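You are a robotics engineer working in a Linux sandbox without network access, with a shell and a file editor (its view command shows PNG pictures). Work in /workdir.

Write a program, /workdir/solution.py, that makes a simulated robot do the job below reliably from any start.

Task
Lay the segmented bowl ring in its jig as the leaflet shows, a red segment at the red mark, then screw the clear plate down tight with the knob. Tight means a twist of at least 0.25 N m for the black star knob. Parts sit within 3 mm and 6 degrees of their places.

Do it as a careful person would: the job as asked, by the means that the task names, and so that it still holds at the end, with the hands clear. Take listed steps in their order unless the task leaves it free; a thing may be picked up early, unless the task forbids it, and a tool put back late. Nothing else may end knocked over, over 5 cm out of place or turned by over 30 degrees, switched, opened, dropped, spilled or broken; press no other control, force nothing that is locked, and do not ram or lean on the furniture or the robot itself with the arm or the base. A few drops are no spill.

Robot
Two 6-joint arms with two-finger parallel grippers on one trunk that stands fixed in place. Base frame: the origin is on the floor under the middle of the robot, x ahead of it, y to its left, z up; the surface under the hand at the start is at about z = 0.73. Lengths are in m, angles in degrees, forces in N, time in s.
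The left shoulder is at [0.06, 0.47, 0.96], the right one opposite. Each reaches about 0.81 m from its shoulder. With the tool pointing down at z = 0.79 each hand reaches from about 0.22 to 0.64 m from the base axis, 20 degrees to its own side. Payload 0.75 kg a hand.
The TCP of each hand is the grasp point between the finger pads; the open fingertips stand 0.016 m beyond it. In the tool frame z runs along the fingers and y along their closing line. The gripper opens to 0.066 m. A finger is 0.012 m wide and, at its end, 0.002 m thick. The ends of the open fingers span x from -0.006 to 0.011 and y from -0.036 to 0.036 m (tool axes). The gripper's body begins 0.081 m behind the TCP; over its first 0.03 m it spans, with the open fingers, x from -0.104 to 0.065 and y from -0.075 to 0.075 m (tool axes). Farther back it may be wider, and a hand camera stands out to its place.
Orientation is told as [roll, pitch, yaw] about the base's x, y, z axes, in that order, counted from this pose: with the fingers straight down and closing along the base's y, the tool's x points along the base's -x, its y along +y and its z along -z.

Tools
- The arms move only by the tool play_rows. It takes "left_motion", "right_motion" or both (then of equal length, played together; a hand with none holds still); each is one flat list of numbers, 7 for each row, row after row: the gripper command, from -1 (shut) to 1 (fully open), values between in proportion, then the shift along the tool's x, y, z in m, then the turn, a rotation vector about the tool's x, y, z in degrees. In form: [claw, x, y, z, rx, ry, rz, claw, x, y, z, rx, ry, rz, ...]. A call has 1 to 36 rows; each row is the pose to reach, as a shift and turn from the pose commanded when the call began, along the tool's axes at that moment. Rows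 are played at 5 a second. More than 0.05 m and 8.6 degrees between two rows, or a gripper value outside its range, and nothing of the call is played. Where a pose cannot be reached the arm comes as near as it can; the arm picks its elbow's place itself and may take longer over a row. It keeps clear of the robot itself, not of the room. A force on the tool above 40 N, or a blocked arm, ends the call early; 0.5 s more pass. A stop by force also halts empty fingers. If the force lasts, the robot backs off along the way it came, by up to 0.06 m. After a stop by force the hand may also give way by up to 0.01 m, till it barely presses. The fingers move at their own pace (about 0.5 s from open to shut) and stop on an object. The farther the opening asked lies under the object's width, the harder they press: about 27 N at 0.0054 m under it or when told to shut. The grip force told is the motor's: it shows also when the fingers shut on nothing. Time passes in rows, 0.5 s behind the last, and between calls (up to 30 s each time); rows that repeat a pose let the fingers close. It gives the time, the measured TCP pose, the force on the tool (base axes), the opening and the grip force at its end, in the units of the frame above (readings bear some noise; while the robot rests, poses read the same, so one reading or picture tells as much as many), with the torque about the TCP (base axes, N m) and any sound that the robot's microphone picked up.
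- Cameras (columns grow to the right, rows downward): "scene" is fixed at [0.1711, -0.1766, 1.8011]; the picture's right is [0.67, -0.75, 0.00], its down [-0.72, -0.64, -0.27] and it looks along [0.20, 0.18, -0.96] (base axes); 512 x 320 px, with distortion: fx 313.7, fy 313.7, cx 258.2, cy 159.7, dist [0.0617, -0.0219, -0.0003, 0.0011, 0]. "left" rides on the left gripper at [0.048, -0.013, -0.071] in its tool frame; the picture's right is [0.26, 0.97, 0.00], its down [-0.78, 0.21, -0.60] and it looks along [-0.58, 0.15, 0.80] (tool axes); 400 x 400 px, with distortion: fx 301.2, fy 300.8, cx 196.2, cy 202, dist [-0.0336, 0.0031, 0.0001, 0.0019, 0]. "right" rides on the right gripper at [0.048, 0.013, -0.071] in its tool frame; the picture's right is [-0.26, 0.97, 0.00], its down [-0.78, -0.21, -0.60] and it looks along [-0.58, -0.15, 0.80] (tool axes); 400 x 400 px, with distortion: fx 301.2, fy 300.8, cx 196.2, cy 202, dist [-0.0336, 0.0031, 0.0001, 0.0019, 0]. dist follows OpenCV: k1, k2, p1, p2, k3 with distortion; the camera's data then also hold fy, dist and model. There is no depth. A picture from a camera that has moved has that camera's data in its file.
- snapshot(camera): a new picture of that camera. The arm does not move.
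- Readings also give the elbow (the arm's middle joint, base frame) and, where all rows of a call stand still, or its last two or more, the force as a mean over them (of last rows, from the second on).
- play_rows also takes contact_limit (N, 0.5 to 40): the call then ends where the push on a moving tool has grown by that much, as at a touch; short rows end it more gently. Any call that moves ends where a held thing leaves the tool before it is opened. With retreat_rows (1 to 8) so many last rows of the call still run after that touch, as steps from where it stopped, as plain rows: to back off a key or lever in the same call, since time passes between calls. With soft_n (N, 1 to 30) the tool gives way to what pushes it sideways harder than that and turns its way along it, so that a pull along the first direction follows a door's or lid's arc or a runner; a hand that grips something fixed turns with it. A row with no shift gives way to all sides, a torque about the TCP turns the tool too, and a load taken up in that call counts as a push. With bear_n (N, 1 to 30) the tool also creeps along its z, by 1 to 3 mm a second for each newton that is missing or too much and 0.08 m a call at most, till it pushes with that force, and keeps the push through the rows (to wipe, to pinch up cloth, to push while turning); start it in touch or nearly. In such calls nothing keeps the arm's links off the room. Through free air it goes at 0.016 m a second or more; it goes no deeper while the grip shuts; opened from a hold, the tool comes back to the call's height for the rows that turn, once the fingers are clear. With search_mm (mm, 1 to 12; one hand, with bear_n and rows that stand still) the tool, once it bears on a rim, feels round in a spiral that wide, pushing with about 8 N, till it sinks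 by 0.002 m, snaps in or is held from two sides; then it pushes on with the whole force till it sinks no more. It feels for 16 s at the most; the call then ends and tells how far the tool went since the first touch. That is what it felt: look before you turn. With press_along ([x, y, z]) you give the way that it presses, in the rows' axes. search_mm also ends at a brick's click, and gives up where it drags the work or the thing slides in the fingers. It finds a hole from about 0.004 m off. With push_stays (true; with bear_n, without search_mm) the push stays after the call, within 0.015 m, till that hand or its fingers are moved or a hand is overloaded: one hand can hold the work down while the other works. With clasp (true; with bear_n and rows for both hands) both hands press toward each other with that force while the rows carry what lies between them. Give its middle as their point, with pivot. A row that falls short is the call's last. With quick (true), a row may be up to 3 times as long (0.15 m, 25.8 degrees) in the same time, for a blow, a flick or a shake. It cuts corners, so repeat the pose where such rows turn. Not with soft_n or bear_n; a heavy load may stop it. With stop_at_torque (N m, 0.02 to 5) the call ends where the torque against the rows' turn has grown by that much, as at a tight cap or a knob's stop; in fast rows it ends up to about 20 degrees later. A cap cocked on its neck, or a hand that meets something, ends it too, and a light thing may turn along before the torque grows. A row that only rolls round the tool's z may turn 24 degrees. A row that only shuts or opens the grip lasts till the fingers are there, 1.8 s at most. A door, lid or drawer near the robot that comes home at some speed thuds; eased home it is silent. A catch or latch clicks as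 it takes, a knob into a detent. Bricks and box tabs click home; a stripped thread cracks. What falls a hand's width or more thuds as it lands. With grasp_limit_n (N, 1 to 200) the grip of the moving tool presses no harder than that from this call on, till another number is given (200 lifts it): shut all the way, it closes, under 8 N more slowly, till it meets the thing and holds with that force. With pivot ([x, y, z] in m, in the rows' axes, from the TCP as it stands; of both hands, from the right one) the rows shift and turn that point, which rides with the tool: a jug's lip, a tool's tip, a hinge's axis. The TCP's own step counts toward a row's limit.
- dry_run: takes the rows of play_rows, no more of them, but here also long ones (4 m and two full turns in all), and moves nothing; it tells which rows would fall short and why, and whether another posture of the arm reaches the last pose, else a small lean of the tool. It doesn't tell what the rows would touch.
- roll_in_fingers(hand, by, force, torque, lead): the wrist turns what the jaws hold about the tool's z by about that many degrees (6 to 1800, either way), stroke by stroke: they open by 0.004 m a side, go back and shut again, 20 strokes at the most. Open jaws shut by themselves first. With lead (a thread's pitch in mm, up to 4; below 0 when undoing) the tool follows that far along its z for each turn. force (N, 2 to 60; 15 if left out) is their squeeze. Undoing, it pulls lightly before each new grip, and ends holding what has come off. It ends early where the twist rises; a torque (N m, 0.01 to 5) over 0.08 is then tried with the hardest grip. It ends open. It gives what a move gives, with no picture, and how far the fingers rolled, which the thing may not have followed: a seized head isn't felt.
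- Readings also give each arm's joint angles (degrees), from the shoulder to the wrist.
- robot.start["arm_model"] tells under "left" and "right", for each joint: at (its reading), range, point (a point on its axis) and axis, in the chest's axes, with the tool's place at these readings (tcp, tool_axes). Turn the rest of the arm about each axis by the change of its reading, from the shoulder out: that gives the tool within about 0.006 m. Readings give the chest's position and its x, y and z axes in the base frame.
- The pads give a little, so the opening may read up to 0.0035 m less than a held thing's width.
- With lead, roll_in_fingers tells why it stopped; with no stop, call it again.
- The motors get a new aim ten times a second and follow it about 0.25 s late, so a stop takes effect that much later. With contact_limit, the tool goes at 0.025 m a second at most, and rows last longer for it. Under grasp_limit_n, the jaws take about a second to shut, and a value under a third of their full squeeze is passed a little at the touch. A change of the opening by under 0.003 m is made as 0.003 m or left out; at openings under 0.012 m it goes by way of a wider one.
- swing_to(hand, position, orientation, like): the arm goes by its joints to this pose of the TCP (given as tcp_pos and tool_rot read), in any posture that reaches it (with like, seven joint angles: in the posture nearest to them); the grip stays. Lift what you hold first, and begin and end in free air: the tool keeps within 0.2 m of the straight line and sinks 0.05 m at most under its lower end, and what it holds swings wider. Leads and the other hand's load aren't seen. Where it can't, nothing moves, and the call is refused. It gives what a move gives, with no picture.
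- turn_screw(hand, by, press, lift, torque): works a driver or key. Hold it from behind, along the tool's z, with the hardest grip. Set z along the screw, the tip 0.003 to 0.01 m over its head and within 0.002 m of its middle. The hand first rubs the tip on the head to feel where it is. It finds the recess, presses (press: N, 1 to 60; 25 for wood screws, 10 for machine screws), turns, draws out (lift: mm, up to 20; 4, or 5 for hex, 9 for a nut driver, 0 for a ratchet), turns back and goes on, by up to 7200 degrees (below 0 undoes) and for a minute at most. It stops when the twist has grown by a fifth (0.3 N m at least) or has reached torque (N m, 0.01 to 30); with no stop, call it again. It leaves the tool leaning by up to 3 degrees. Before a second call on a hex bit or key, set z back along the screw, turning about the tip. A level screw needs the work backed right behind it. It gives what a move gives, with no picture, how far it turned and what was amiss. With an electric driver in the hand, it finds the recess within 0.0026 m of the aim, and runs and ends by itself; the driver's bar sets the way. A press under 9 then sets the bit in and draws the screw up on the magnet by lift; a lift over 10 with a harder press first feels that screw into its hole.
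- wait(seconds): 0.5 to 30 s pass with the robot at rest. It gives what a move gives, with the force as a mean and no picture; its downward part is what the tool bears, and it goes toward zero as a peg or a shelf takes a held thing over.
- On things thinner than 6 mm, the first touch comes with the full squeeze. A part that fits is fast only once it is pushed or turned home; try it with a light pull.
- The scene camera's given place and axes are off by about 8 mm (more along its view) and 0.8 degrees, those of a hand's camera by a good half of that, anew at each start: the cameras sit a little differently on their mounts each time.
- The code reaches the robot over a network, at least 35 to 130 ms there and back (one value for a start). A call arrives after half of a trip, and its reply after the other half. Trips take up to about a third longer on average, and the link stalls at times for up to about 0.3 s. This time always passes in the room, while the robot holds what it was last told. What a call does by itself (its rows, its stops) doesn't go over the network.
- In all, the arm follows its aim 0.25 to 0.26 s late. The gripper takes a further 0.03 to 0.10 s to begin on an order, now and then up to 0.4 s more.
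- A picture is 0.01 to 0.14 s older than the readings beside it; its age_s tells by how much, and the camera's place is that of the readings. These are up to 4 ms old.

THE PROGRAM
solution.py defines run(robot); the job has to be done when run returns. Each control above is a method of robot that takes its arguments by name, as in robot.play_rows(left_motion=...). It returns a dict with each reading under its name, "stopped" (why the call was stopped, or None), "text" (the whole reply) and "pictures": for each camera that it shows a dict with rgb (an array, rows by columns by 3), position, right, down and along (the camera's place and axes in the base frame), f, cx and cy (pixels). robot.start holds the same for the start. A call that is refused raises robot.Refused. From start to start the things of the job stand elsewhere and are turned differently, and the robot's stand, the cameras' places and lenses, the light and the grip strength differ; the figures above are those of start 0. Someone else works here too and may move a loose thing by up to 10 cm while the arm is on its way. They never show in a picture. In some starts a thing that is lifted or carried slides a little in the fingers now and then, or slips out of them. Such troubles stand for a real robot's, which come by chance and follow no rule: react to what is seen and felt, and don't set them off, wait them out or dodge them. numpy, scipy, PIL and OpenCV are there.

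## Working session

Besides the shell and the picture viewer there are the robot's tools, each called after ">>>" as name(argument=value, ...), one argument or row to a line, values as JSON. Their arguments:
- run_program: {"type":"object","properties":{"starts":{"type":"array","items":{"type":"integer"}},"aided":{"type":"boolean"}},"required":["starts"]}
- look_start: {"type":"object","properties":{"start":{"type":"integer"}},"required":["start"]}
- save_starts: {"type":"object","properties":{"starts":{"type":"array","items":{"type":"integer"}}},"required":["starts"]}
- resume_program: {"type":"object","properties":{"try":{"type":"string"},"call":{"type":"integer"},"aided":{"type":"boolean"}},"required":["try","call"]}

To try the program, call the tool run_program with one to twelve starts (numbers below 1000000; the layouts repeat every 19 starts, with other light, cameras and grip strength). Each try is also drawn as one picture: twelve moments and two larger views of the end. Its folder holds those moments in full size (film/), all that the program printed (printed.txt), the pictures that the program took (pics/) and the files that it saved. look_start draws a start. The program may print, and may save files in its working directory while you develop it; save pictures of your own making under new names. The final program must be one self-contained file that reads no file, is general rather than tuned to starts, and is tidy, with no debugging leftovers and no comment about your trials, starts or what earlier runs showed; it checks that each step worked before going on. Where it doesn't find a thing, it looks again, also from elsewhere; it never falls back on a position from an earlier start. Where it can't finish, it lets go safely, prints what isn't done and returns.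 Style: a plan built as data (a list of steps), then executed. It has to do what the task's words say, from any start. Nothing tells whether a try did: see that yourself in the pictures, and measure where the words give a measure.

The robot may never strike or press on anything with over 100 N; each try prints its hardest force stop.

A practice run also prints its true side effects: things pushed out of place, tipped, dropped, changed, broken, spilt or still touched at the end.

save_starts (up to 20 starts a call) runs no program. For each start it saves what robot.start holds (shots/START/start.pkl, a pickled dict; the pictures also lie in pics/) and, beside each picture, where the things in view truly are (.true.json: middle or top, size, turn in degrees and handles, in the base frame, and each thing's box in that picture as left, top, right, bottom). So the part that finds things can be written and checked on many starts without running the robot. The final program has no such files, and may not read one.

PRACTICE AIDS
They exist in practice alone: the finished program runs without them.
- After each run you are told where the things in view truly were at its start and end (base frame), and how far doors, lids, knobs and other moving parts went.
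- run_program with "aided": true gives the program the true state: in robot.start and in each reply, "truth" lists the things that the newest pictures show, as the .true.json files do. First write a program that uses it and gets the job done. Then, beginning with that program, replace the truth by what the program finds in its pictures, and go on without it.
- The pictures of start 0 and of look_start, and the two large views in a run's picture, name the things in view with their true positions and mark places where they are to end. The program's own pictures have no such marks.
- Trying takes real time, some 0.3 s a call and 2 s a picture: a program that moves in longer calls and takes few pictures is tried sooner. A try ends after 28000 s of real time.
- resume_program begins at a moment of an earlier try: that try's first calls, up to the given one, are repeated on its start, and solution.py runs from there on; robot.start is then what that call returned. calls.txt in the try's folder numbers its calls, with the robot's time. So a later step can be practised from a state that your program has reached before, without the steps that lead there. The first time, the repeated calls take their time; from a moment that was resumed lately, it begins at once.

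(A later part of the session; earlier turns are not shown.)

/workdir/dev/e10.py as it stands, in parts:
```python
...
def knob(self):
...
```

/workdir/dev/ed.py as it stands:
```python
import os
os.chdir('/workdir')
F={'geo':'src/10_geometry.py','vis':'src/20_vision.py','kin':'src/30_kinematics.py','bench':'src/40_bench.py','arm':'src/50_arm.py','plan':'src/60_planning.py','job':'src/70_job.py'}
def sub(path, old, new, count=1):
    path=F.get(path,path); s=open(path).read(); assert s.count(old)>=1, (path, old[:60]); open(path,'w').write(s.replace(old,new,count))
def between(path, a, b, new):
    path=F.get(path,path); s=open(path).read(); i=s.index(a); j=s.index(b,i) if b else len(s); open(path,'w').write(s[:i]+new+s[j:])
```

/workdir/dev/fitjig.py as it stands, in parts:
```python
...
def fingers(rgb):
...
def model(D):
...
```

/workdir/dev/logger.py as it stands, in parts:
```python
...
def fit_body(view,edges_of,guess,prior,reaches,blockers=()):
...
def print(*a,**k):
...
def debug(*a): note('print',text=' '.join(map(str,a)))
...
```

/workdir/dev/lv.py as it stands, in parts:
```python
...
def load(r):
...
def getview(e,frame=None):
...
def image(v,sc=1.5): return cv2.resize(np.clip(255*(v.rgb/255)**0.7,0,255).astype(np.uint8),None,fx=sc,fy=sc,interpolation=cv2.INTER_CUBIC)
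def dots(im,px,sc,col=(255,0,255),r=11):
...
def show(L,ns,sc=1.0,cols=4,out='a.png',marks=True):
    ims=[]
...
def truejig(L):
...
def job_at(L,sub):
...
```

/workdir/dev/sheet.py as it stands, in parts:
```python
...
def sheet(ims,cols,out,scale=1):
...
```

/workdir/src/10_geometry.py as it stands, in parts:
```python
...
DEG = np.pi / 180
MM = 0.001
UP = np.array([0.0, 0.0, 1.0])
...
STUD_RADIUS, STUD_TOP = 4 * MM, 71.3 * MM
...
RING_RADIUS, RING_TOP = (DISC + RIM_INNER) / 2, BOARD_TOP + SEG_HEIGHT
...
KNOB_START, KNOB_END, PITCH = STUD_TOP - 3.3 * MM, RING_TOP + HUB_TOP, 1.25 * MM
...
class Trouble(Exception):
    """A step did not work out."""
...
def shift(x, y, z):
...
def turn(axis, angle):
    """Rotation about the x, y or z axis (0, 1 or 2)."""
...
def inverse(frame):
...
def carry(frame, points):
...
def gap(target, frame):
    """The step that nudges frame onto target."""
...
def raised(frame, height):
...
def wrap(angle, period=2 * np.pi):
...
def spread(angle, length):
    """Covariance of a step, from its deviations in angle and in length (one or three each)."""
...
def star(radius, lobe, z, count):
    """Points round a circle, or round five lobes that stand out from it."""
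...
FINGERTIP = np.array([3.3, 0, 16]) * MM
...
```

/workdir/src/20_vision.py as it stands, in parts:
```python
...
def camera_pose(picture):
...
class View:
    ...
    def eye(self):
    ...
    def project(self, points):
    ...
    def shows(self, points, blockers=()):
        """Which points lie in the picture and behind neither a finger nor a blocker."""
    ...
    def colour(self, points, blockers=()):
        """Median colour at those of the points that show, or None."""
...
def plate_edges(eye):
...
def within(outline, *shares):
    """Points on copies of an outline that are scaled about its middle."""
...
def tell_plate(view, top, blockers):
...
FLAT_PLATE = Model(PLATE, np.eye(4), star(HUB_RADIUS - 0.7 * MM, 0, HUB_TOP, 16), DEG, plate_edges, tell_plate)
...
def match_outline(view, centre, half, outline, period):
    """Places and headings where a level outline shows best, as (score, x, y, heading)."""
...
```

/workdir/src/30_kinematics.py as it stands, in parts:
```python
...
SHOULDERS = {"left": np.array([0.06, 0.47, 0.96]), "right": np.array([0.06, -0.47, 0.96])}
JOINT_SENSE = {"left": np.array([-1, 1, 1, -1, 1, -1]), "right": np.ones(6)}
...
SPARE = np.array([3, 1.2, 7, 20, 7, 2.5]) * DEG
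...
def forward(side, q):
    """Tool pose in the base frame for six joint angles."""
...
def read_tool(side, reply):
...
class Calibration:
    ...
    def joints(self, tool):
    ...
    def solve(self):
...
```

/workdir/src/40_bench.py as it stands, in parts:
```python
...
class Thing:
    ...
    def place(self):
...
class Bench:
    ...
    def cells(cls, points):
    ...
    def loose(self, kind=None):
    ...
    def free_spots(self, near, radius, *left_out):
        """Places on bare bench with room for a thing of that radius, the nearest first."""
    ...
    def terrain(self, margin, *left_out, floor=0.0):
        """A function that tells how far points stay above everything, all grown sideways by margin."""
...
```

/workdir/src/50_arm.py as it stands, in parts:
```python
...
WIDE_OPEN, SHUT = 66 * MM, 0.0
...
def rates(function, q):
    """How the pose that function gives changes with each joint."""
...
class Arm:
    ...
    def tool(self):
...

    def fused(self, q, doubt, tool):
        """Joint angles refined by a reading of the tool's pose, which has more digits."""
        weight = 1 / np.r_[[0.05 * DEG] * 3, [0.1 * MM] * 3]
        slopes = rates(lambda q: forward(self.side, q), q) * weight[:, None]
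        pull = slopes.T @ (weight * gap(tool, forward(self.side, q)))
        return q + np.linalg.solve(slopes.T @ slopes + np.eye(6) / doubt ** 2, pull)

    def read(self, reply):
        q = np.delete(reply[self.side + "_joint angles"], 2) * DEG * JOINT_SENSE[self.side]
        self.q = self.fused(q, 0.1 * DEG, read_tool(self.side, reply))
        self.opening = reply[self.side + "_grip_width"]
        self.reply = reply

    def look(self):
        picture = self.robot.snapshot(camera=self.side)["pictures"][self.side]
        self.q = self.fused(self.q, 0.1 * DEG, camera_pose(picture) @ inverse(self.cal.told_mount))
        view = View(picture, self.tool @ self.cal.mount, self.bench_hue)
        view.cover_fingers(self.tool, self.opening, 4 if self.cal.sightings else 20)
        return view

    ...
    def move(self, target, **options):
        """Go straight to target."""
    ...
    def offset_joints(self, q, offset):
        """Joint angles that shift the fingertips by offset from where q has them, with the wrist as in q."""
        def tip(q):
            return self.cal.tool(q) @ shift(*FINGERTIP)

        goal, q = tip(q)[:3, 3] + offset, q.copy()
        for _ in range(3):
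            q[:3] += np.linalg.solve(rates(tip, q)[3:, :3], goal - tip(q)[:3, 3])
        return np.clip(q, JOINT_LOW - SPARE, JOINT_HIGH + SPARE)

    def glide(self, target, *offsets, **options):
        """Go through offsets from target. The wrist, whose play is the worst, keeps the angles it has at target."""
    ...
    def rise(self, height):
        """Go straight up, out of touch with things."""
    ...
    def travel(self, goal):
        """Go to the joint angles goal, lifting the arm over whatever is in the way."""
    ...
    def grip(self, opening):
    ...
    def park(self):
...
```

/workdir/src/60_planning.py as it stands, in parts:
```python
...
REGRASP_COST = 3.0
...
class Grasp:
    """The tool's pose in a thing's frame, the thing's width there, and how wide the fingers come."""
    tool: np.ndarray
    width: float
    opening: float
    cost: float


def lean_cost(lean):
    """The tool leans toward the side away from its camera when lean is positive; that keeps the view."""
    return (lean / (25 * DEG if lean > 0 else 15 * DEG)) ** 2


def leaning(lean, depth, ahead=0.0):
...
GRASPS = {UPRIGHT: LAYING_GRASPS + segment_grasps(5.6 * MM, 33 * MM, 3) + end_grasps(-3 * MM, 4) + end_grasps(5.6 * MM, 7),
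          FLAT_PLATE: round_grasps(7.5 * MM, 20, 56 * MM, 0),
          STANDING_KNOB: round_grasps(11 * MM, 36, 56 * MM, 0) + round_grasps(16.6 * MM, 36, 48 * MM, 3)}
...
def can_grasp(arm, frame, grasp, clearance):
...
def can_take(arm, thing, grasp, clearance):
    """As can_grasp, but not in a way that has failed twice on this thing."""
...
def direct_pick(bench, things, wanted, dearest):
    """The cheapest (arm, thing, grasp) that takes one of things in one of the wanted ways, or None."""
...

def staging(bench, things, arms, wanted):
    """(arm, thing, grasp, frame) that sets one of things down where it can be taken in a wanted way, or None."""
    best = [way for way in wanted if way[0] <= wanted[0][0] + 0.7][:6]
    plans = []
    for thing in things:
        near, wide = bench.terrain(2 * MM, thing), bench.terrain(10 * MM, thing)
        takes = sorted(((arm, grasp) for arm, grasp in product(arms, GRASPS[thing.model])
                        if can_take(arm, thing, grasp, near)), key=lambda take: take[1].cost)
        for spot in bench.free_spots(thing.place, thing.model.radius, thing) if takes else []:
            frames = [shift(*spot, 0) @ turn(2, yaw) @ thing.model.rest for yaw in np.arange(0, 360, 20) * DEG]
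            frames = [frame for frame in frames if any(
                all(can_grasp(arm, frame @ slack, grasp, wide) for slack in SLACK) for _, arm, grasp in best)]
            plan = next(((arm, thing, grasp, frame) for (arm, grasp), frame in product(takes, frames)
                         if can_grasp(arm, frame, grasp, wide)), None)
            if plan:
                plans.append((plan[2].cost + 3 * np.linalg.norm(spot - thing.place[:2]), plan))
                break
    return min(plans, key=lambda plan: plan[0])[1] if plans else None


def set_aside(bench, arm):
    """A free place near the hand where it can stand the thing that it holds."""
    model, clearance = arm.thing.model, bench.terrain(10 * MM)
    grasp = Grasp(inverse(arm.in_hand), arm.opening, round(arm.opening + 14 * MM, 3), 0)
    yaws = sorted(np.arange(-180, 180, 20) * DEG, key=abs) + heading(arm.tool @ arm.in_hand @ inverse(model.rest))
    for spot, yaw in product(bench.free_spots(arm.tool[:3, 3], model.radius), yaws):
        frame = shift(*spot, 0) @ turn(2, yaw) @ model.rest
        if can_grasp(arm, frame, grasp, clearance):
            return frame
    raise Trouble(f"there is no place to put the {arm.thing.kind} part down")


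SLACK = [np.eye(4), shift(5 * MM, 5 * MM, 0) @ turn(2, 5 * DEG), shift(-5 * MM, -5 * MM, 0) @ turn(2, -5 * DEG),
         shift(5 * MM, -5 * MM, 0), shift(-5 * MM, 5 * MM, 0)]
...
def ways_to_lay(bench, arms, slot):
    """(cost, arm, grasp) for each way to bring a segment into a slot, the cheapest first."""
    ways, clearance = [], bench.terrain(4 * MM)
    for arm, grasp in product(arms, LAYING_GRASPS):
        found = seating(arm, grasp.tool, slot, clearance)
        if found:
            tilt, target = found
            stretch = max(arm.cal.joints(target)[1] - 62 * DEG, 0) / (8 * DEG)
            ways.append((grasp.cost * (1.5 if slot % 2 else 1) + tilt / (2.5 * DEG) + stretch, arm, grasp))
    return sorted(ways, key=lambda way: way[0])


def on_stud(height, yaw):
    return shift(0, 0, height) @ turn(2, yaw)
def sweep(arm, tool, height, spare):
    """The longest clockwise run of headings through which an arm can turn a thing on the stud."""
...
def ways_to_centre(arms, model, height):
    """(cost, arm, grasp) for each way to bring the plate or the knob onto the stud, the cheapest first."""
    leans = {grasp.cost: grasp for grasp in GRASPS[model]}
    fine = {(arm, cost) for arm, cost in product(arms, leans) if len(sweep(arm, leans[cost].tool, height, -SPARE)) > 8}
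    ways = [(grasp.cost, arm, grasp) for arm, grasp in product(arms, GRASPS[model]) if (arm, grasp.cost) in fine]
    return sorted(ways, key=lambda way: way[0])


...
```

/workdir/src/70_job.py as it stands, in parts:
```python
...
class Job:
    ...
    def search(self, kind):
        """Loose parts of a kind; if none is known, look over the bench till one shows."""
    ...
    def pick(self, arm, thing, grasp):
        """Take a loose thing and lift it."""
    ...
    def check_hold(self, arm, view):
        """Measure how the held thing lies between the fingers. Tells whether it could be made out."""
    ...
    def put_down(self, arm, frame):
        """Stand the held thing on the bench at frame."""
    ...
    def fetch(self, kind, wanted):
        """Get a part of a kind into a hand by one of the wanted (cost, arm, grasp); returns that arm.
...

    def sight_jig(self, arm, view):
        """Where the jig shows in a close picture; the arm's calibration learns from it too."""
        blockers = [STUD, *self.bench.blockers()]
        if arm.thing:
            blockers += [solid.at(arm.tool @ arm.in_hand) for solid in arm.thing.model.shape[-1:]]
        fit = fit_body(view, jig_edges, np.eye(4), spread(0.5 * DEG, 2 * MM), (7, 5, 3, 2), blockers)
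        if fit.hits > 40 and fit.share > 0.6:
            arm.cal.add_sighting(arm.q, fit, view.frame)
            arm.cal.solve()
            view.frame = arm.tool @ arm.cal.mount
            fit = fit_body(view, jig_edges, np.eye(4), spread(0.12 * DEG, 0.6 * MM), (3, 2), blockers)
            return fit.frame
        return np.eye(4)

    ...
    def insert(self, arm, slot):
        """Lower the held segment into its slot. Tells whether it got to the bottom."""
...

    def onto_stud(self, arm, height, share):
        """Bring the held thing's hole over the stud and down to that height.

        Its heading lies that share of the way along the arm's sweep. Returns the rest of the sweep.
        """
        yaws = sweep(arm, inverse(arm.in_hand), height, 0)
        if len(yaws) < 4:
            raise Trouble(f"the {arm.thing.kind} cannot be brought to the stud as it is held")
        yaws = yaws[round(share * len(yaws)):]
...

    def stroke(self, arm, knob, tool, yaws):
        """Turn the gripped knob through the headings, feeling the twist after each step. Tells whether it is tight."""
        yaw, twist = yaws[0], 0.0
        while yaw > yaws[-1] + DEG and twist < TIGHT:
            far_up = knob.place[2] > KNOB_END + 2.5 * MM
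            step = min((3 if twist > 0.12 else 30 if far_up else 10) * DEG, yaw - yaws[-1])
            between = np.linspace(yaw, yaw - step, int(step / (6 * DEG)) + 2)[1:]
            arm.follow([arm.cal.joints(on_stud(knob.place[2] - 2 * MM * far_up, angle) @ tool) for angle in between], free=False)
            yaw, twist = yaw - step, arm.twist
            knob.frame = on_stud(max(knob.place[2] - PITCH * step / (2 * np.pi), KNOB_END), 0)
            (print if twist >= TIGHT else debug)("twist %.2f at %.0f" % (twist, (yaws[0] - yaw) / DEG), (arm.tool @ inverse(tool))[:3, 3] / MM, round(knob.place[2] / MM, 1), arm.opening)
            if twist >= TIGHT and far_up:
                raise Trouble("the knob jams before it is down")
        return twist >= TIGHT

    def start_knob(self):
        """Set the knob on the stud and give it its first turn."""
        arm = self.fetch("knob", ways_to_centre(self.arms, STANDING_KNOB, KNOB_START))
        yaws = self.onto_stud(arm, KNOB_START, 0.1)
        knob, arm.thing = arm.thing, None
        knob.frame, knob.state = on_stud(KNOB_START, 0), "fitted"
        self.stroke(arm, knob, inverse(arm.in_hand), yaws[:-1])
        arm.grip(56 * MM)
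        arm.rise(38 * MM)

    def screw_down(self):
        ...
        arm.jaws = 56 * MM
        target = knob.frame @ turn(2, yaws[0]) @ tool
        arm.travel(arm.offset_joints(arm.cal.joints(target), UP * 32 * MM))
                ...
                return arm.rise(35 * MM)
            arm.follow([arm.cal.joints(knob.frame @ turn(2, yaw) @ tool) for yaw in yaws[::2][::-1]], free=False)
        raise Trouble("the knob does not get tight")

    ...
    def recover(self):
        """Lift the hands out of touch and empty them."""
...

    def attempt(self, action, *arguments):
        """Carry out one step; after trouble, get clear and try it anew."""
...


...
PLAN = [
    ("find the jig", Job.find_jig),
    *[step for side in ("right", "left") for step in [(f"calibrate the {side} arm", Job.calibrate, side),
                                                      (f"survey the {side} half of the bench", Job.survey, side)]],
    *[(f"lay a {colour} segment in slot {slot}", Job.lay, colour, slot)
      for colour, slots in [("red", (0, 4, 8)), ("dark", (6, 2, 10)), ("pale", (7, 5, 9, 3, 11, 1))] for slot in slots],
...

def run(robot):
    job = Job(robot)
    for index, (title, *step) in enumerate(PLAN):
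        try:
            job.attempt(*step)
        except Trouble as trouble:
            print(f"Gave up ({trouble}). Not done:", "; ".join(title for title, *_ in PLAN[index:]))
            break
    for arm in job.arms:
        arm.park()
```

View /workdir/dev/a.png

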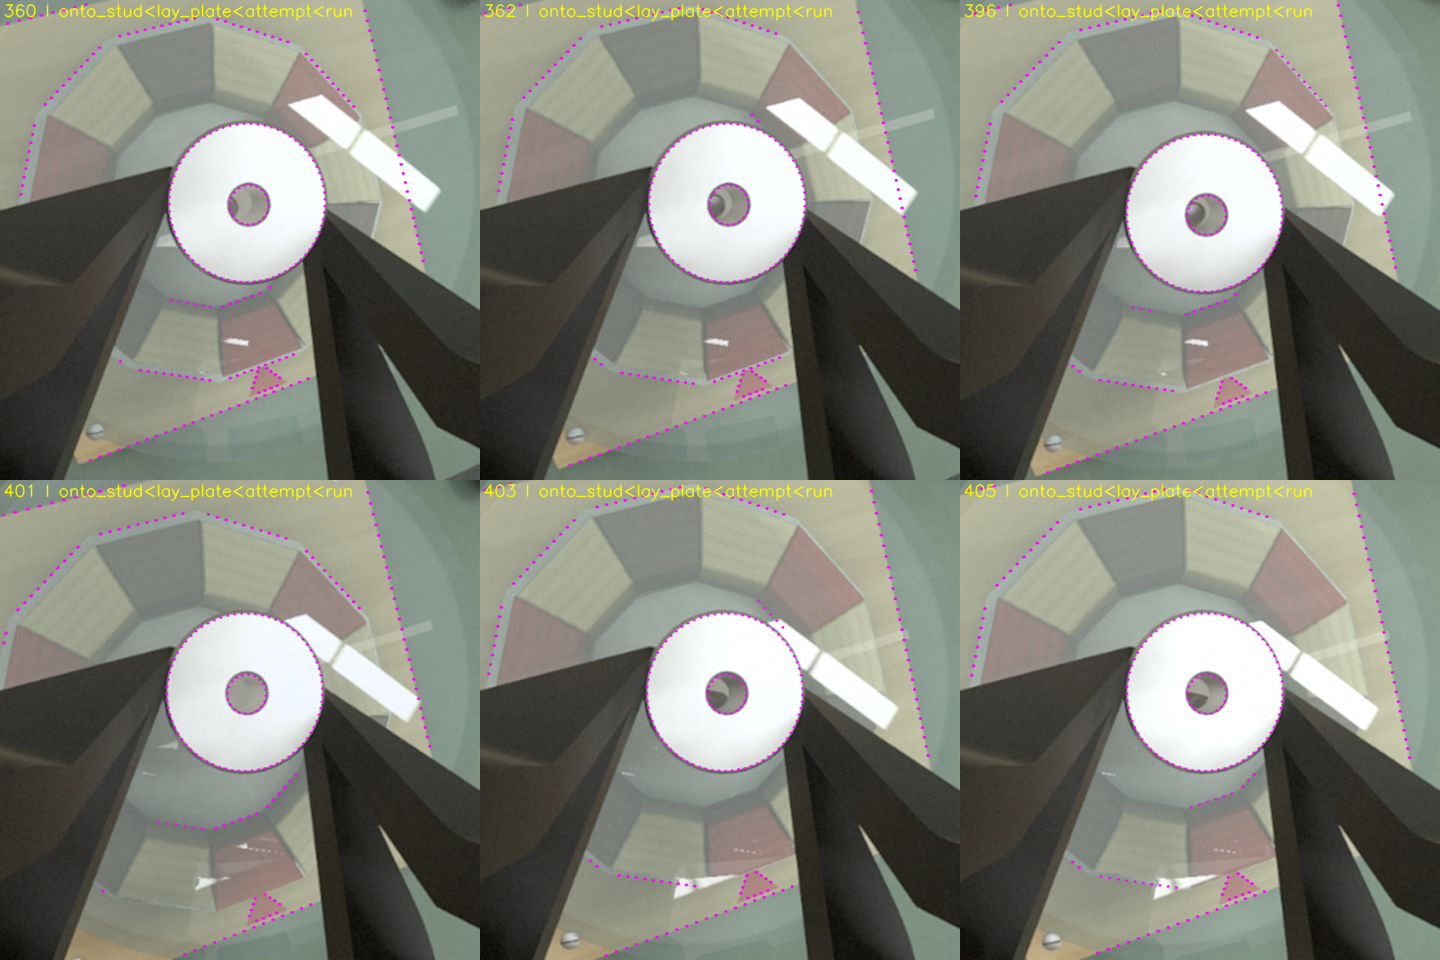

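```bash
cd /workdir/dev && python3 - <<'E'
from lv import *
np.set_printoptions(precision=2)
L=load('024_start19')
for n in (389,394,396):
    e=L['looks'][n]; print(n,'tool',e['tool'][:3,3]/MM,'tip',carry(e['tool'],FINGERTIP)/MM,'in_hand',e['in_hand'][:3,3]/MM,'P',(e['tool']@e['in_hand'])[:3,3]/MM,np.degrees((e['tool']@e['in_hand'])[:2,2]),'q',e['q']/DEG)
    for f in L['log']:
        if f['kind']=='fit' and f['n']==n: print('  ',f['body'],f['frame'][:3,3]/MM,gap(f['vframe'],e['frame'])/U if f['body']=='jig_edges' else gap(f['vframe'],e['mount'])/U)
    print('  cal',e['cal'][:3]/MM,e['cal'][3:12]/DEG,e['cal'][12:]/MM)
E
```

```text
389 tool [ -5.16 211.29  51.11] tip [  2.11 202.57  39.37] in_hand [-4.25 -0.   24.55] P [  1.08 204.05  28.11] [-2.05  1.41] q [ -34.46   33.41  105.73  -40.32   15.19 -124.91]
   plate_edges [-5.12  0.11 24.37] [0. 0. 0. 0. 0. 0.]
  cal [470.52 -57.33 729.29] [-0.73  0.26 -0.2  -2.14 -2.49  1.65 -0.04 -0.3  -0.54] [ 2.91 -2.09  4.58]
394 tool [ -3.66   5.72 114.57] tip [  6.13  -0.12 102.87] in_hand [-5.12  0.11 24.37] P [ 3.74  0.91 91.29] [-2.09  2.24] q [-55.8   51.84  54.49  20.12  47.17 143.29]
   plate_edges [-5.16  0.13 24.44] [0. 0. 0. 0. 0. 0.]
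   jig_edges [0.36 0.41 0.46] [0. 0. 0. 0. 0. 0.]
   jig_edges [0.28 0.36 0.43] [-0.    0.   -0.01 -0.03 -0.03 -0.03]
  cal [470.52 -57.33 729.29] [-0.73  0.26 -0.2  -2.14 -2.49  1.65 -0.04 -0.3  -0.54] [ 2.91 -2.09  4.58]
396 tool [ -5.07   5.84 103.36] tip [ 4.59  0.07 91.52] in_hand [-5.16  0.13 24.44] P [ 2.05  1.12 79.89] [-1.39  1.99] q [-55.8   52.9   54.38  19.78  46.87 143.11]
   plate_edges [-5.16  0.14 24.44] [0. 0. 0. 0. 0. 0.]
   jig_edges [0.28 0.14 0.23] [0. 0. 0. 0. 0. 0.]
   jig_edges [0.21 0.17 0.2 ] [-0.01  0.   -0.   -0.02  0.01 -0.02]
  cal [470.55 -57.32 729.21] [-0.73  0.27 -0.2  -2.14 -2.5   1.64 -0.04 -0.3  -0.54] [ 2.91 -2.08  4.57]
```

```bash
cd /workdir/dev && cat > t14.py <<'E'
from lv import *
np.set_printoptions(precision=1)
for r in sys.argv[1:]:
    L=load(r); last={}; D={'left':[],'right':[]}
    for e in L['log']:
        if e['kind']=='call' and e['name']!='snapshot':
            for s in D: last[s]=read_tool(s,e['r'])
        if e['kind']=='look' and e['arm'] in last:
            D[e['arm']].append(np.r_[e['n'],gap(inverse(last[e['arm']])@camera_pose(e['pic']),np.eye(4))/U])
    job=job_at(L,'find_jig')
    for a in job.arms:
        d=np.array(D[a.side]); m=gap(a.cal.told_mount,np.eye(4))/U
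        print(r,a.side,'start',m,'median',np.median(d[:,1:],0),'std',d[:,1:].std(0))
E
python3 t14.py 024_start19 024_start20 024_start22 024_start23 024_start24 024_start27
```

```text
024_start19 right start [-25.7 -33.3 100.8  48.3  12.6 -71. ] median [-25.7 -33.3 100.8  48.   12.7 -71.4] std [0.1 0.1 0.  0.2 0.2 0.2]
024_start19 left start [-31.2 -23.9  72.4  46.7 -12.2 -71.8] median [-31.1 -24.   72.4  48.8 -13.9 -71.3] std [0.1 0.  0.  0.8 0.9 0.4]
024_start20 right start [-25.7 -33.3 100.8  48.2  12.9 -71.3] median [-25.7 -33.4 100.8  48.1  12.7 -71.2] std [0.1 0.  0.  0.2 0.2 0.2]
024_start20 left start [-31.2 -24.   72.5  47.2 -13.8 -71.4] median [-31.1 -24.   72.5  49.  -12.4 -71.3] std [0.  0.  0.  0.9 0.6 0.3]
024_start22 right start [-25.7 -33.4 100.8  48.4  12.7 -71.3] median [-25.7 -33.3 100.8  48.1  12.7 -71.3] std [0.1 0.1 0.  0.2 0.2 0.2]
024_start22 left start [-31.1 -24.   72.4  46.9 -12.5 -71.5] median [-31.1 -23.9  72.4  48.8 -13.7 -71.2] std [0.1 0.1 0.  0.6 0.9 0.4]
024_start23 right start [-25.5 -33.3 100.9  48.2  12.6 -71.3] median [-25.7 -33.4 100.9  48.   12.8 -71.3] std [0.1 0.1 0.  0.2 0.2 0.1]
024_start23 left start [-31.  -23.9  72.5  48.4 -11.5 -71.7] median [-31.2 -24.   72.5  47.6 -13.3 -71.6] std [0.1 0.1 0.  0.6 0.9 0.4]
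024_start24 right start [-25.8 -33.5 100.8  47.9  12.6 -71.3] median [-25.7 -33.4 100.8  48.1  12.7 -71.3] std [0.1 0.1 0.  0.3 0.2 0.2]
024_start24 left start [-31.2 -24.   72.4  48.5 -11.5 -71.7] median [-31.2 -24.   72.4  48.6 -12.9 -71.5] std [0.1 0.1 0.  1.  0.9 0.4]
024_start27 right start [-25.6 -33.3 100.8  48.1  12.5 -71.2] median [-25.7 -33.4 100.9  48.1  12.8 -71.2] std [0.  0.1 0.  0.2 0.2 0.1]
024_start27 left start [-31.2 -24.   72.5  47.3 -12.  -71.4] median [-31.2 -24.   72.5  48.1 -13.1 -71.4] std [0.  0.  0.  0.7 0.8 0.3]
```

```bash
cd /workdir/dev && cat > t14.py <<'E'
from lv import *
np.set_printoptions(precision=2)
for r in sys.argv[1:]:
    L=load(r); last=None; D={'left':[],'right':[]}
    for e in L['log']:
        if e['kind']=='call' and e['name']!='snapshot': last=e['r']
        if e['kind']=='look' and last:
            s=e['arm']; q=np.delete(last[s+'_joint angles'],2)*DEG*JOINT_SENSE[s]
            D[s].append((read_tool(s,last),camera_pose(e['pic']),forward(s,q)))
    for s,d in D.items():
        def fit(i,j):
            A=np.concatenate([np.c_[x[i][:3,:3],np.eye(3)] for x in d]); b=np.concatenate([x[j][:3,3]-x[i][:3,3] for x in d])
            p=np.linalg.lstsq(A,b,rcond=None)[0]; return f"m {p[:3]/MM} off {p[3:]/MM} res {(A@p-b).std()/MM:.2f}"
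        print(r,s,'cam-read',fit(0,1),'| cam-fk',fit(2,1),'| read-fk',fit(2,0))
E
python3 t14.py 024_start19 024_start20 024_start27
```

```text
024_start19 left cam-read m [ 47.99 -12.69 -70.84] off [1.33 0.67 0.8 ] res 0.16 | cam-fk m [ 47.88 -12.72 -70.83] off [1.02 0.93 1.27] res 0.29 | read-fk m [-0.13  0.01 -0.03] off [-0.33  0.29  0.45] res 0.31
024_start19 right cam-read m [ 48.02  12.71 -70.99] off [-0.19 -0.1   0.33] res 0.16 | cam-fk m [ 48.05  12.86 -71.45] off [-0.45 -0.31  0.39] res 0.28 | read-fk m [-0.02  0.11 -0.53] off [-0.26 -0.21  0.03] res 0.29
024_start20 left cam-read m [ 48.05 -12.73 -71.04] off [ 0.89 -0.82  0.45] res 0.16 | cam-fk m [ 48.04 -12.77 -71.34] off [ 0.77 -0.53  0.65] res 0.30 | read-fk m [-0.05  0.   -0.32] off [-0.13  0.3   0.22] res 0.31
024_start20 right cam-read m [ 48.04  12.73 -70.92] off [-0.2   0.12  0.31] res 0.15 | cam-fk m [ 48.02  12.8  -71.22] off [-0.45 -0.09  0.48] res 0.26 | read-fk m [-0.06  0.03 -0.37] off [-0.25 -0.2   0.13] res 0.28
024_start27 left cam-read m [ 48.03 -12.7  -70.81] off [0.81 0.61 0.62] res 0.15 | cam-fk m [ 47.94 -12.83 -70.94] off [0.57 0.81 0.94] res 0.27 | read-fk m [-0.14 -0.1  -0.14] off [-0.25  0.19  0.35] res 0.28
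024_start27 right cam-read m [ 48.07  12.75 -70.91] off [-0.14 -0.1   0.27] res 0.16 | cam-fk m [ 47.93  12.81 -70.77] off [-0.39 -0.38  0.91] res 0.29 | read-fk m [-0.19  0.02  0.11] off [-0.24 -0.29  0.65] res 0.29
```

```bash
cd /workdir
cd dev && cat > t15.py <<'E'
from lv import *
ims=[]
for r in sys.argv[1:]:
    L=load(r); job=job_at(L,'lay_plate'); b=job.bench; p=b.loose('plate')[0]
    w=ways_to_centre(job.arms,FLAT_PLATE,RING_TOP); print(r,p.place/MM,sorted({(a.side,round(c,1)) for c,a,g in w}))
    spots=b.free_spots(p.place,p.model.radius,p); print(len(spots))
    im=np.dstack([b.bare*120]*3).astype(np.uint8); t=b.terrain(0).__closure__
    h=[c.cell_contents for c in t if isinstance(c.cell_contents,np.ndarray)][0]; im[...,0]=np.clip(h*4000,0,255)
    for s in spots: cv2.circle(im,tuple(int(v) for v in b.cells(s)[::-1]),2,(0,255,0),-1)
    for a in job.arms:
        c=carry(inverse(a.cal.jig),SHOULDERS[a.side]); cv2.circle(im,tuple(int(v) for v in b.cells(c)[::-1]),int(0.66/b.CELL),(255,255,0))
    ims.append(im[150:520,120:780][::-1,::-1].copy())
sheet(ims,2,'a.png')
E
python3 t15.py 024_start25 024_start28 024_start22
```

```text
024_start25 [ 81.9 271.6  -0.1] [('right', np.float64(0.0)), ('right', np.float64(0.1)), ('right', np.float64(0.3)), ('right', np.float64(0.5)), ('right', np.float64(1.1)), ('right', np.float64(1.3)), ('right', np.float64(1.9)), ('right', np.float64(3.0)), ('right', np.float64(4.3)), ('right', np.float64(5.3)), ('right', np.float64(5.9))]
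127
024_start28 [ 69.3 250.6   0.1] [('right', np.float64(0.0)), ('right', np.float64(0.1)), ('right', np.float64(0.3)), ('right', np.float64(0.5)), ('right', np.float64(1.1)), ('right', np.float64(1.3)), ('right', np.float64(1.9)), ('right', np.float64(3.0)), ('right', np.float64(4.3)), ('right', np.float64(5.3)), ('right', np.float64(5.9))]
112
024_start22 [ 51.5 235.1   0.8] [('left', np.float64(3.0)), ('left', np.float64(4.3)), ('left', np.float64(5.3)), ('left', np.float64(5.9)), ('right', np.float64(3.0)), ('right', np.float64(4.3)), ('right', np.float64(5.3)), ('right', np.float64(5.9))]
134
```

View /workdir/dev/a.png

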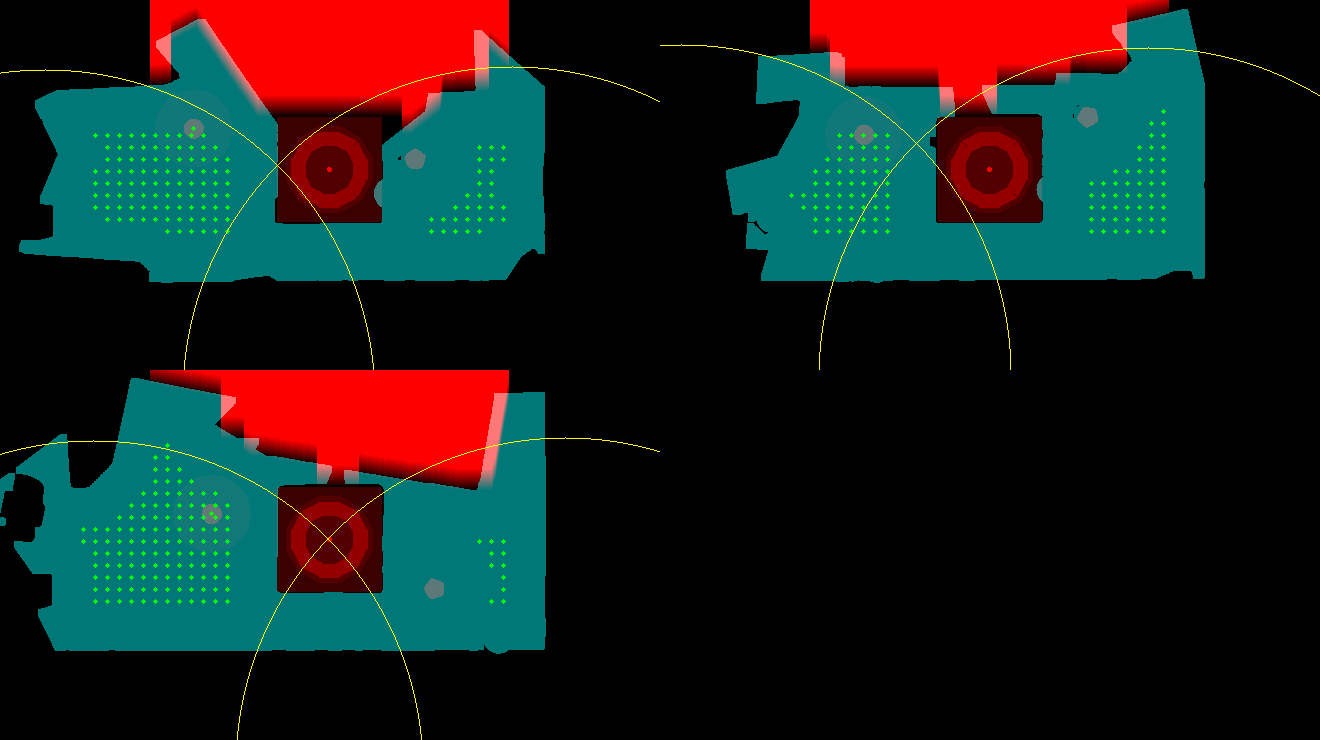

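```bash
cd /workdir && python3 - <<'E'
import sys; sys.path.insert(0,'dev')
from ed import *
sub('arm',"        self.q = self.fused(self.q, 0.1 * DEG, camera_pose(picture) @ inverse(self.cal.told_mount))\n","")
between('arm',"    def fused(self","    def look(self)",'''    def read(self, reply):
        """Take in a reply. The joint angles are refined by the tool's pose, which is told with more digits."""
        q = np.delete(reply[self.side + "_joint angles"], 2) * DEG * JOINT_SENSE[self.side]
        weight = 1 / np.r_[[0.05 * DEG] * 3, [0.1 * MM] * 3]
        slopes = rates(lambda q: forward(self.side, q), q) * weight[:, None]
        pull = slopes.T @ (weight * gap(read_tool(self.side, reply), forward(self.side, q)))
        self.q = q + np.linalg.solve(slopes.T @ slopes + np.eye(6) / (0.1 * DEG) ** 2, pull)
        self.opening, self.reply = reply[self.side + "_grip_width"], reply

''')
between('plan',"def staging(","def set_aside",'''def staging(bench, things, arms, wanted, dearest):
    """(arm, thing, grasp, frame) that sets one of things down where it can be taken in a wanted way, or None."""
    ways = list({(arm, grasp.stance): (arm, grasp) for cost, arm, grasp in wanted if cost <= dearest}.values())
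    yaws, plans = np.arange(0, 360, 18) * DEG, []
    for thing in things:
        near, wide = bench.terrain(2 * MM, thing), bench.terrain(10 * MM, thing)
        takes = sorted(((arm, grasp) for arm, grasp in product(arms, GRASPS[thing.model])
                        if can_take(arm, thing, grasp, near)), key=lambda take: take[1].cost)
        for spot in bench.free_spots(thing.place, thing.model.radius, thing) if takes else []:
            frames = {yaw: shift(*spot, 0) @ turn(2, yaw) @ thing.model.rest for yaw in yaws}
            good = [yaw for yaw in yaws if any(
                all(can_grasp(arm, frames[yaw] @ slack, grasp, wide) for slack in SLACK) for arm, grasp in ways)]
            good = [yaw for yaw in yaws if any(abs(wrap(yaw - other, thing.model.period)) < DEG for other in good)]
            plan = next(((arm, thing, grasp, frames[yaw]) for (arm, grasp), yaw in product(takes, good)
                         if can_grasp(arm, frames[yaw], grasp, wide)), None)
            if plan:
                plans.append((plan[2].cost + 3 * np.linalg.norm(spot - thing.place[:2]), plan))
                break
    return min(plans, key=lambda plan: plan[0])[1] if plans else None


''')
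sub('plan','''    cost: float

''','''    cost: float

    @property
    def stance(self):
        """What stays the same when the grasp is turned about the vertical."""
        return *self.tool[2].round(4), self.opening

''')
between('plan',"    leans = {grasp.cost","    return sorted(ways, key=lambda way: way[0])\n\n\ndef way_to_screw",'''    stances = {grasp.stance: grasp.tool for grasp in GRASPS[model]}
    fine = {(arm, stance) for arm, stance in product(arms, stances) if len(sweep(arm, stances[stance], height, -SPARE)) > 8}
    ways = [(grasp.cost, arm, grasp) for arm, grasp in product(arms, GRASPS[model]) if (arm, grasp.stance) in fine]
''')
between('job',"        for _ in range(3):\n            things = self.search(kind)","    def sight_jig",'''        cheapest = wanted[0][0]
        for _ in range(3):
            things = self.search(kind)
            plan = (direct_pick(self.bench, things, wanted, cheapest + REGRASP_COST)
                    or staging(self.bench, things, self.arms, wanted, cheapest + 0.7)
                    or direct_pick(self.bench, things, wanted, np.inf)
                    or staging(self.bench, things, self.arms, wanted, cheapest + REGRASP_COST + 0.1)
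                    or staging(self.bench, things, self.arms, wanted, np.inf))
            if plan is None:
                raise Trouble(f"no {kind} part can be grasped")
            arm, thing, grasp, *stopover = plan
            self.pick(arm, thing, grasp)
            if not stopover:
                return arm
            self.put_down(arm, *stopover)
        raise Trouble(f"the {kind} part could not be brought within reach")

''')
between('job',"    def onto_stud(","    def stroke(",'''    def onto_stud(self, arm, depth, end, share):
        """Set the held thing level on the stud, that deep, from where it is to go down to the height end.

        Its heading lies that share of the way along the arm's sweep. Returns the rest of the sweep.
        """
        thing, yaws = arm.thing, sweep(arm, inverse(arm.in_hand), end, 0)
        if len(yaws) < 4:
            raise Trouble(f"the {thing.kind} cannot be brought to the stud as it is held")
        yaws = yaws[round(share * len(yaws)):]
        frame = on_stud(STUD_TOP - depth, yaws[0])
        arm.travel(arm.offset_joints(arm.cal.joints(frame @ inverse(arm.in_hand)), UP * (depth + 26 * MM)))
        for lift in (18 * MM, 11 * MM):
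            arm.glide(frame @ inverse(arm.in_hand), UP * (depth + lift))
            view = arm.look()
            if not self.check_hold(arm, view):
                raise Trouble(f"the {thing.kind} cannot be made out between the fingers")
            jig = self.sight_jig(arm, view)
        target = jig @ frame @ inverse(arm.in_hand)
        for lift in (7 * MM, 4 * MM):
            arm.glide(target, UP * (depth + lift))
        debug("over", gap(arm.tool, target)[3:] / MM - UP * depth / MM)
        for size in (0, 1.5 * MM, 3 * MM):
            circle = star(size, 0, 0, 8)[:8 if size else 0]
            arm.glide(target, *(circle - UP * 3 * MM), UP * -3 * MM, free=False)
            view = arm.look()
            self.check_hold(arm, view)
            miss = gap(inverse(self.sight_jig(arm, view)) @ arm.tool @ arm.in_hand, frame)[3:]
            debug("in", gap(arm.tool, target)[3:] / MM, miss / MM)
            if np.linalg.norm(miss[:2]) < 2.2 * MM and miss[2] < 0.62 * depth:
                thing.frame, thing.state, arm.thing = frame, "fitted", None
                return yaws
        raise Trouble(f"the {thing.kind} does not go onto the stud")

    def lay_plate(self):
        """Thread the plate on the stud and lower it. Where it sticks, letting go of it sets it straight."""
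        arm = self.fetch("plate", ways_to_centre(self.arms, FLAT_PLATE, RING_TOP))
        plate = arm.thing
        plate.frame = on_stud(RING_TOP, self.onto_stud(arm, 7 * MM, RING_TOP, 0.5)[0])
        for _ in range(4):
            arm.grip(SHUT)
            for lift in np.arange((arm.tool @ arm.in_hand)[2, 3] - RING_TOP - 6 * MM, -7 * MM, -6 * MM).clip(-MM):
                arm.move(raised(plate.frame, lift) @ inverse(arm.in_hand), free=False)
                debug("lower", round(lift / MM), gap(arm.tool @ arm.in_hand, raised(plate.frame, lift)) / np.r_[[DEG] * 3, [MM] * 3])
                if (arm.tool @ arm.in_hand)[2, 3] > RING_TOP + lift + 7 * MM:
                    break
            arm.grip(56 * MM)
            fit = fit_body(arm.look(), plate_edges, plate.frame, spread(0.3 * DEG, 2 * MM), (9, 6, 4))
            debug("plate", fit.share, fit.frame[:3, 3] / MM)
            if fit.share > 0.55 and abs(fit.frame[2, 3] - RING_TOP) < 3.5 * MM:
                return arm.rise(38 * MM)
        raise Trouble("the plate does not come down on the ring")

''')
between('job',"        yaws = self.onto_stud(arm, KNOB_START, 0.1)","        self.stroke(arm, knob, inverse",'''        knob = arm.thing
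        yaws = self.onto_stud(arm, STUD_TOP - KNOB_START, KNOB_START, 0.1)
''')
sub('job',"target = knob.frame @ turn(2, yaws[0]) @ tool","target = on_stud(knob.place[2], yaws[0]) @ tool")
sub('job',"knob.frame @ turn(2, yaw) @ tool","on_stud(knob.place[2], yaw) @ tool")
between('job',"def run(robot):",None,'''def run(robot):
    job = Job(robot)
    for index, (title, *step) in enumerate(PLAN):
        try:
            job.attempt(*step)
        except Trouble as trouble:
            print(f"Gave up ({trouble}). Not done:", "; ".join(title for title, *_ in PLAN[index:]))
            break
    try:
        job.attempt(Job.withdraw)
    except Trouble as trouble:
        print("The hands could not be withdrawn:", trouble)
''')
sub('job','''    def attempt(self''','''    def withdraw(self):
        self.recover()
        for arm in self.arms:
            arm.park()

    def attempt(self''')
E
python3 dev/lv.py 024_start24 325 500 -g LOOK | cut -c1-60 | awk '{printf "%s ", $1}'; cd dev; python3 - <<'E'
from lv import *
L=load('024_start24'); J=truejig(L); ns=[]
for n,e in L['looks'].items():
    t=[t for t in e['truth'] if 'plate' in t['name']]
    if t and n<570:
        v=getview(e); c=np.array(t[0]['centre'])-J[:3,3]+[0,0,0.012]
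        if v.shows(c[None])[0]: ns.append(n); print(n,e['who'][:16],c/MM,v.project(c).round(),round(np.linalg.norm(c-v.eye),2),end=' | ')
show(L,ns[-8:],0.9,4)
E
```

```text
325 327 330 333 336 339 342 345 348 351 354 357 360 363 365 367 370 373 376 379 382 385 388 391 394 397 400 403 405 407 410 413 416 419 422 425 428 431 434 437 440 443 445 447 450 453 456 459 462 465 468 471 474 477 480 483 485 487 490 493 496 499 19 look_at<calibrat [219. 273.  24.] [217. 335.] 0.56 | 222 pick<fetch<lay<a [219. 273.  24.] [238. 305.] 0.23 | 360 look_at<inspect< [219. 273.  24.] [241. 224.] 0.29 | 400 look_at<inspect< [219. 273.  24.] [254. 246.] 0.21 | 440 look_at<inspect< [219. 273.  24.] [240. 225.] 0.29 | 480 look_at<inspect< [219. 273.  24.] [256. 246.] 0.21 | 520 look_at<inspect< [219. 273.  24.] [241. 225.] 0.29 | 523 pick<fetch<lay_p [219. 273.  24.] [203. 138.] 0.13 | 529 pick<fetch<lay_p [218. 277.  41.] [202. 166.] 0.09 | 532 onto_stud<lay_pl [ -2.   2. 112.] [202. 162.] 0.1 | 534 onto_stud<lay_pl [ -1.   1. 105.] [202. 161.] 0.1 | 539 onto_stud<lay_pl [ 1.  0. 63.] [201. 165.] 0.1 | 554 onto_stud<start_ [ 1.  0. 61.] [198. 121.] 0.14 | 556 onto_stud<start_ [ 1.  0. 61.] [195. 127.] 0.13 | 560 onto_stud<start_ [ 1.  0. 61.] [194. 141.] 0.12 | 
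```

View /workdir/dev/a.png

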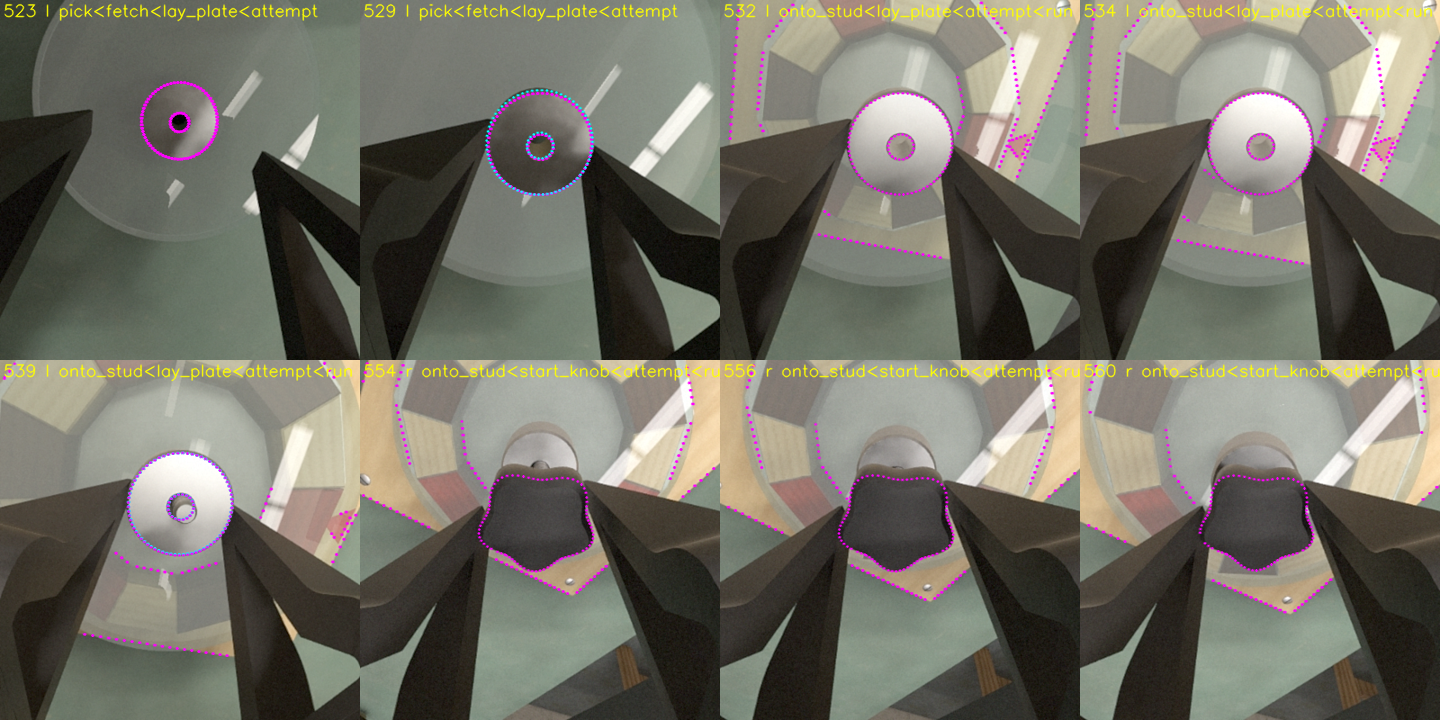

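```bash
cd /workdir/dev; python3 - <<'E'
from lv import *
L=load('024_start24'); ims=[]
for n in (360,400,440,480,520):
    e=L['looks'][n]; v=getview(e); c=np.array([0.219,0.273,0])
    m=match_outline(v,(0.2,0.33),0.22,FLAT_PLATE.top,DEG); near=[(i,round(float(x[0]),2)) for i,x in enumerate(m) if np.hypot(x[1]-c[0],x[2]-c[1])<0.01]
    g=shift(*c); f=fit_body(v,plate_edges,g,spread((0.5*DEG,0.5*DEG,10*DEG),(4*MM,4*MM,1.5*MM)),(6,4,3,2)); top=carry(f.frame,FLAT_PLATE.top)
    print(n,near,len(m),f.hits,round(f.share,2),f.frame[:3,3]/MM,v.colour(within(top,.08,.15)),v.colour(within(top,.5,.8)),tell_plate(v,top,[]))
    u=v.project(c+[0,0,.024]).round().astype(int); im=image(v,4); dots(im,v.project(carry(f.frame,plate_edges(0)[0]))[::3],4); ims.append(im[u[1]*4-160:u[1]*4+160,u[0]*4-160:u[0]*4+160].copy())
sheet(ims,5,'a.png')
E
```

```text
360 [(0, 0.63)] 1 73 0.79 [218.4 274.1   0.1] [24.1 20.   9.8] [84.7 77.7 68.6] plate
400 [(0, 0.58)] 1 65 0.92 [218.5 274.1   0.1] [24.8 19.   8.4] [82.3 76.1 66.6] plate
440 [(0, 0.62)] 1 83 0.9 [218.6 274.1  -0.9] [23.9 18.5 10. ] [87.2 79.5 70.5] plate
480 [(0, 0.58)] 1 64 0.93 [218.6 274.   -0. ] [25.3 18.9  9.1] [83.4 76.9 67.5] plate
520 [(0, 0.61)] 1 82 0.89 [218.3 273.9  -0.7] [21.1 16.6  8.6] [85.7 79.5 70.4] plate
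```

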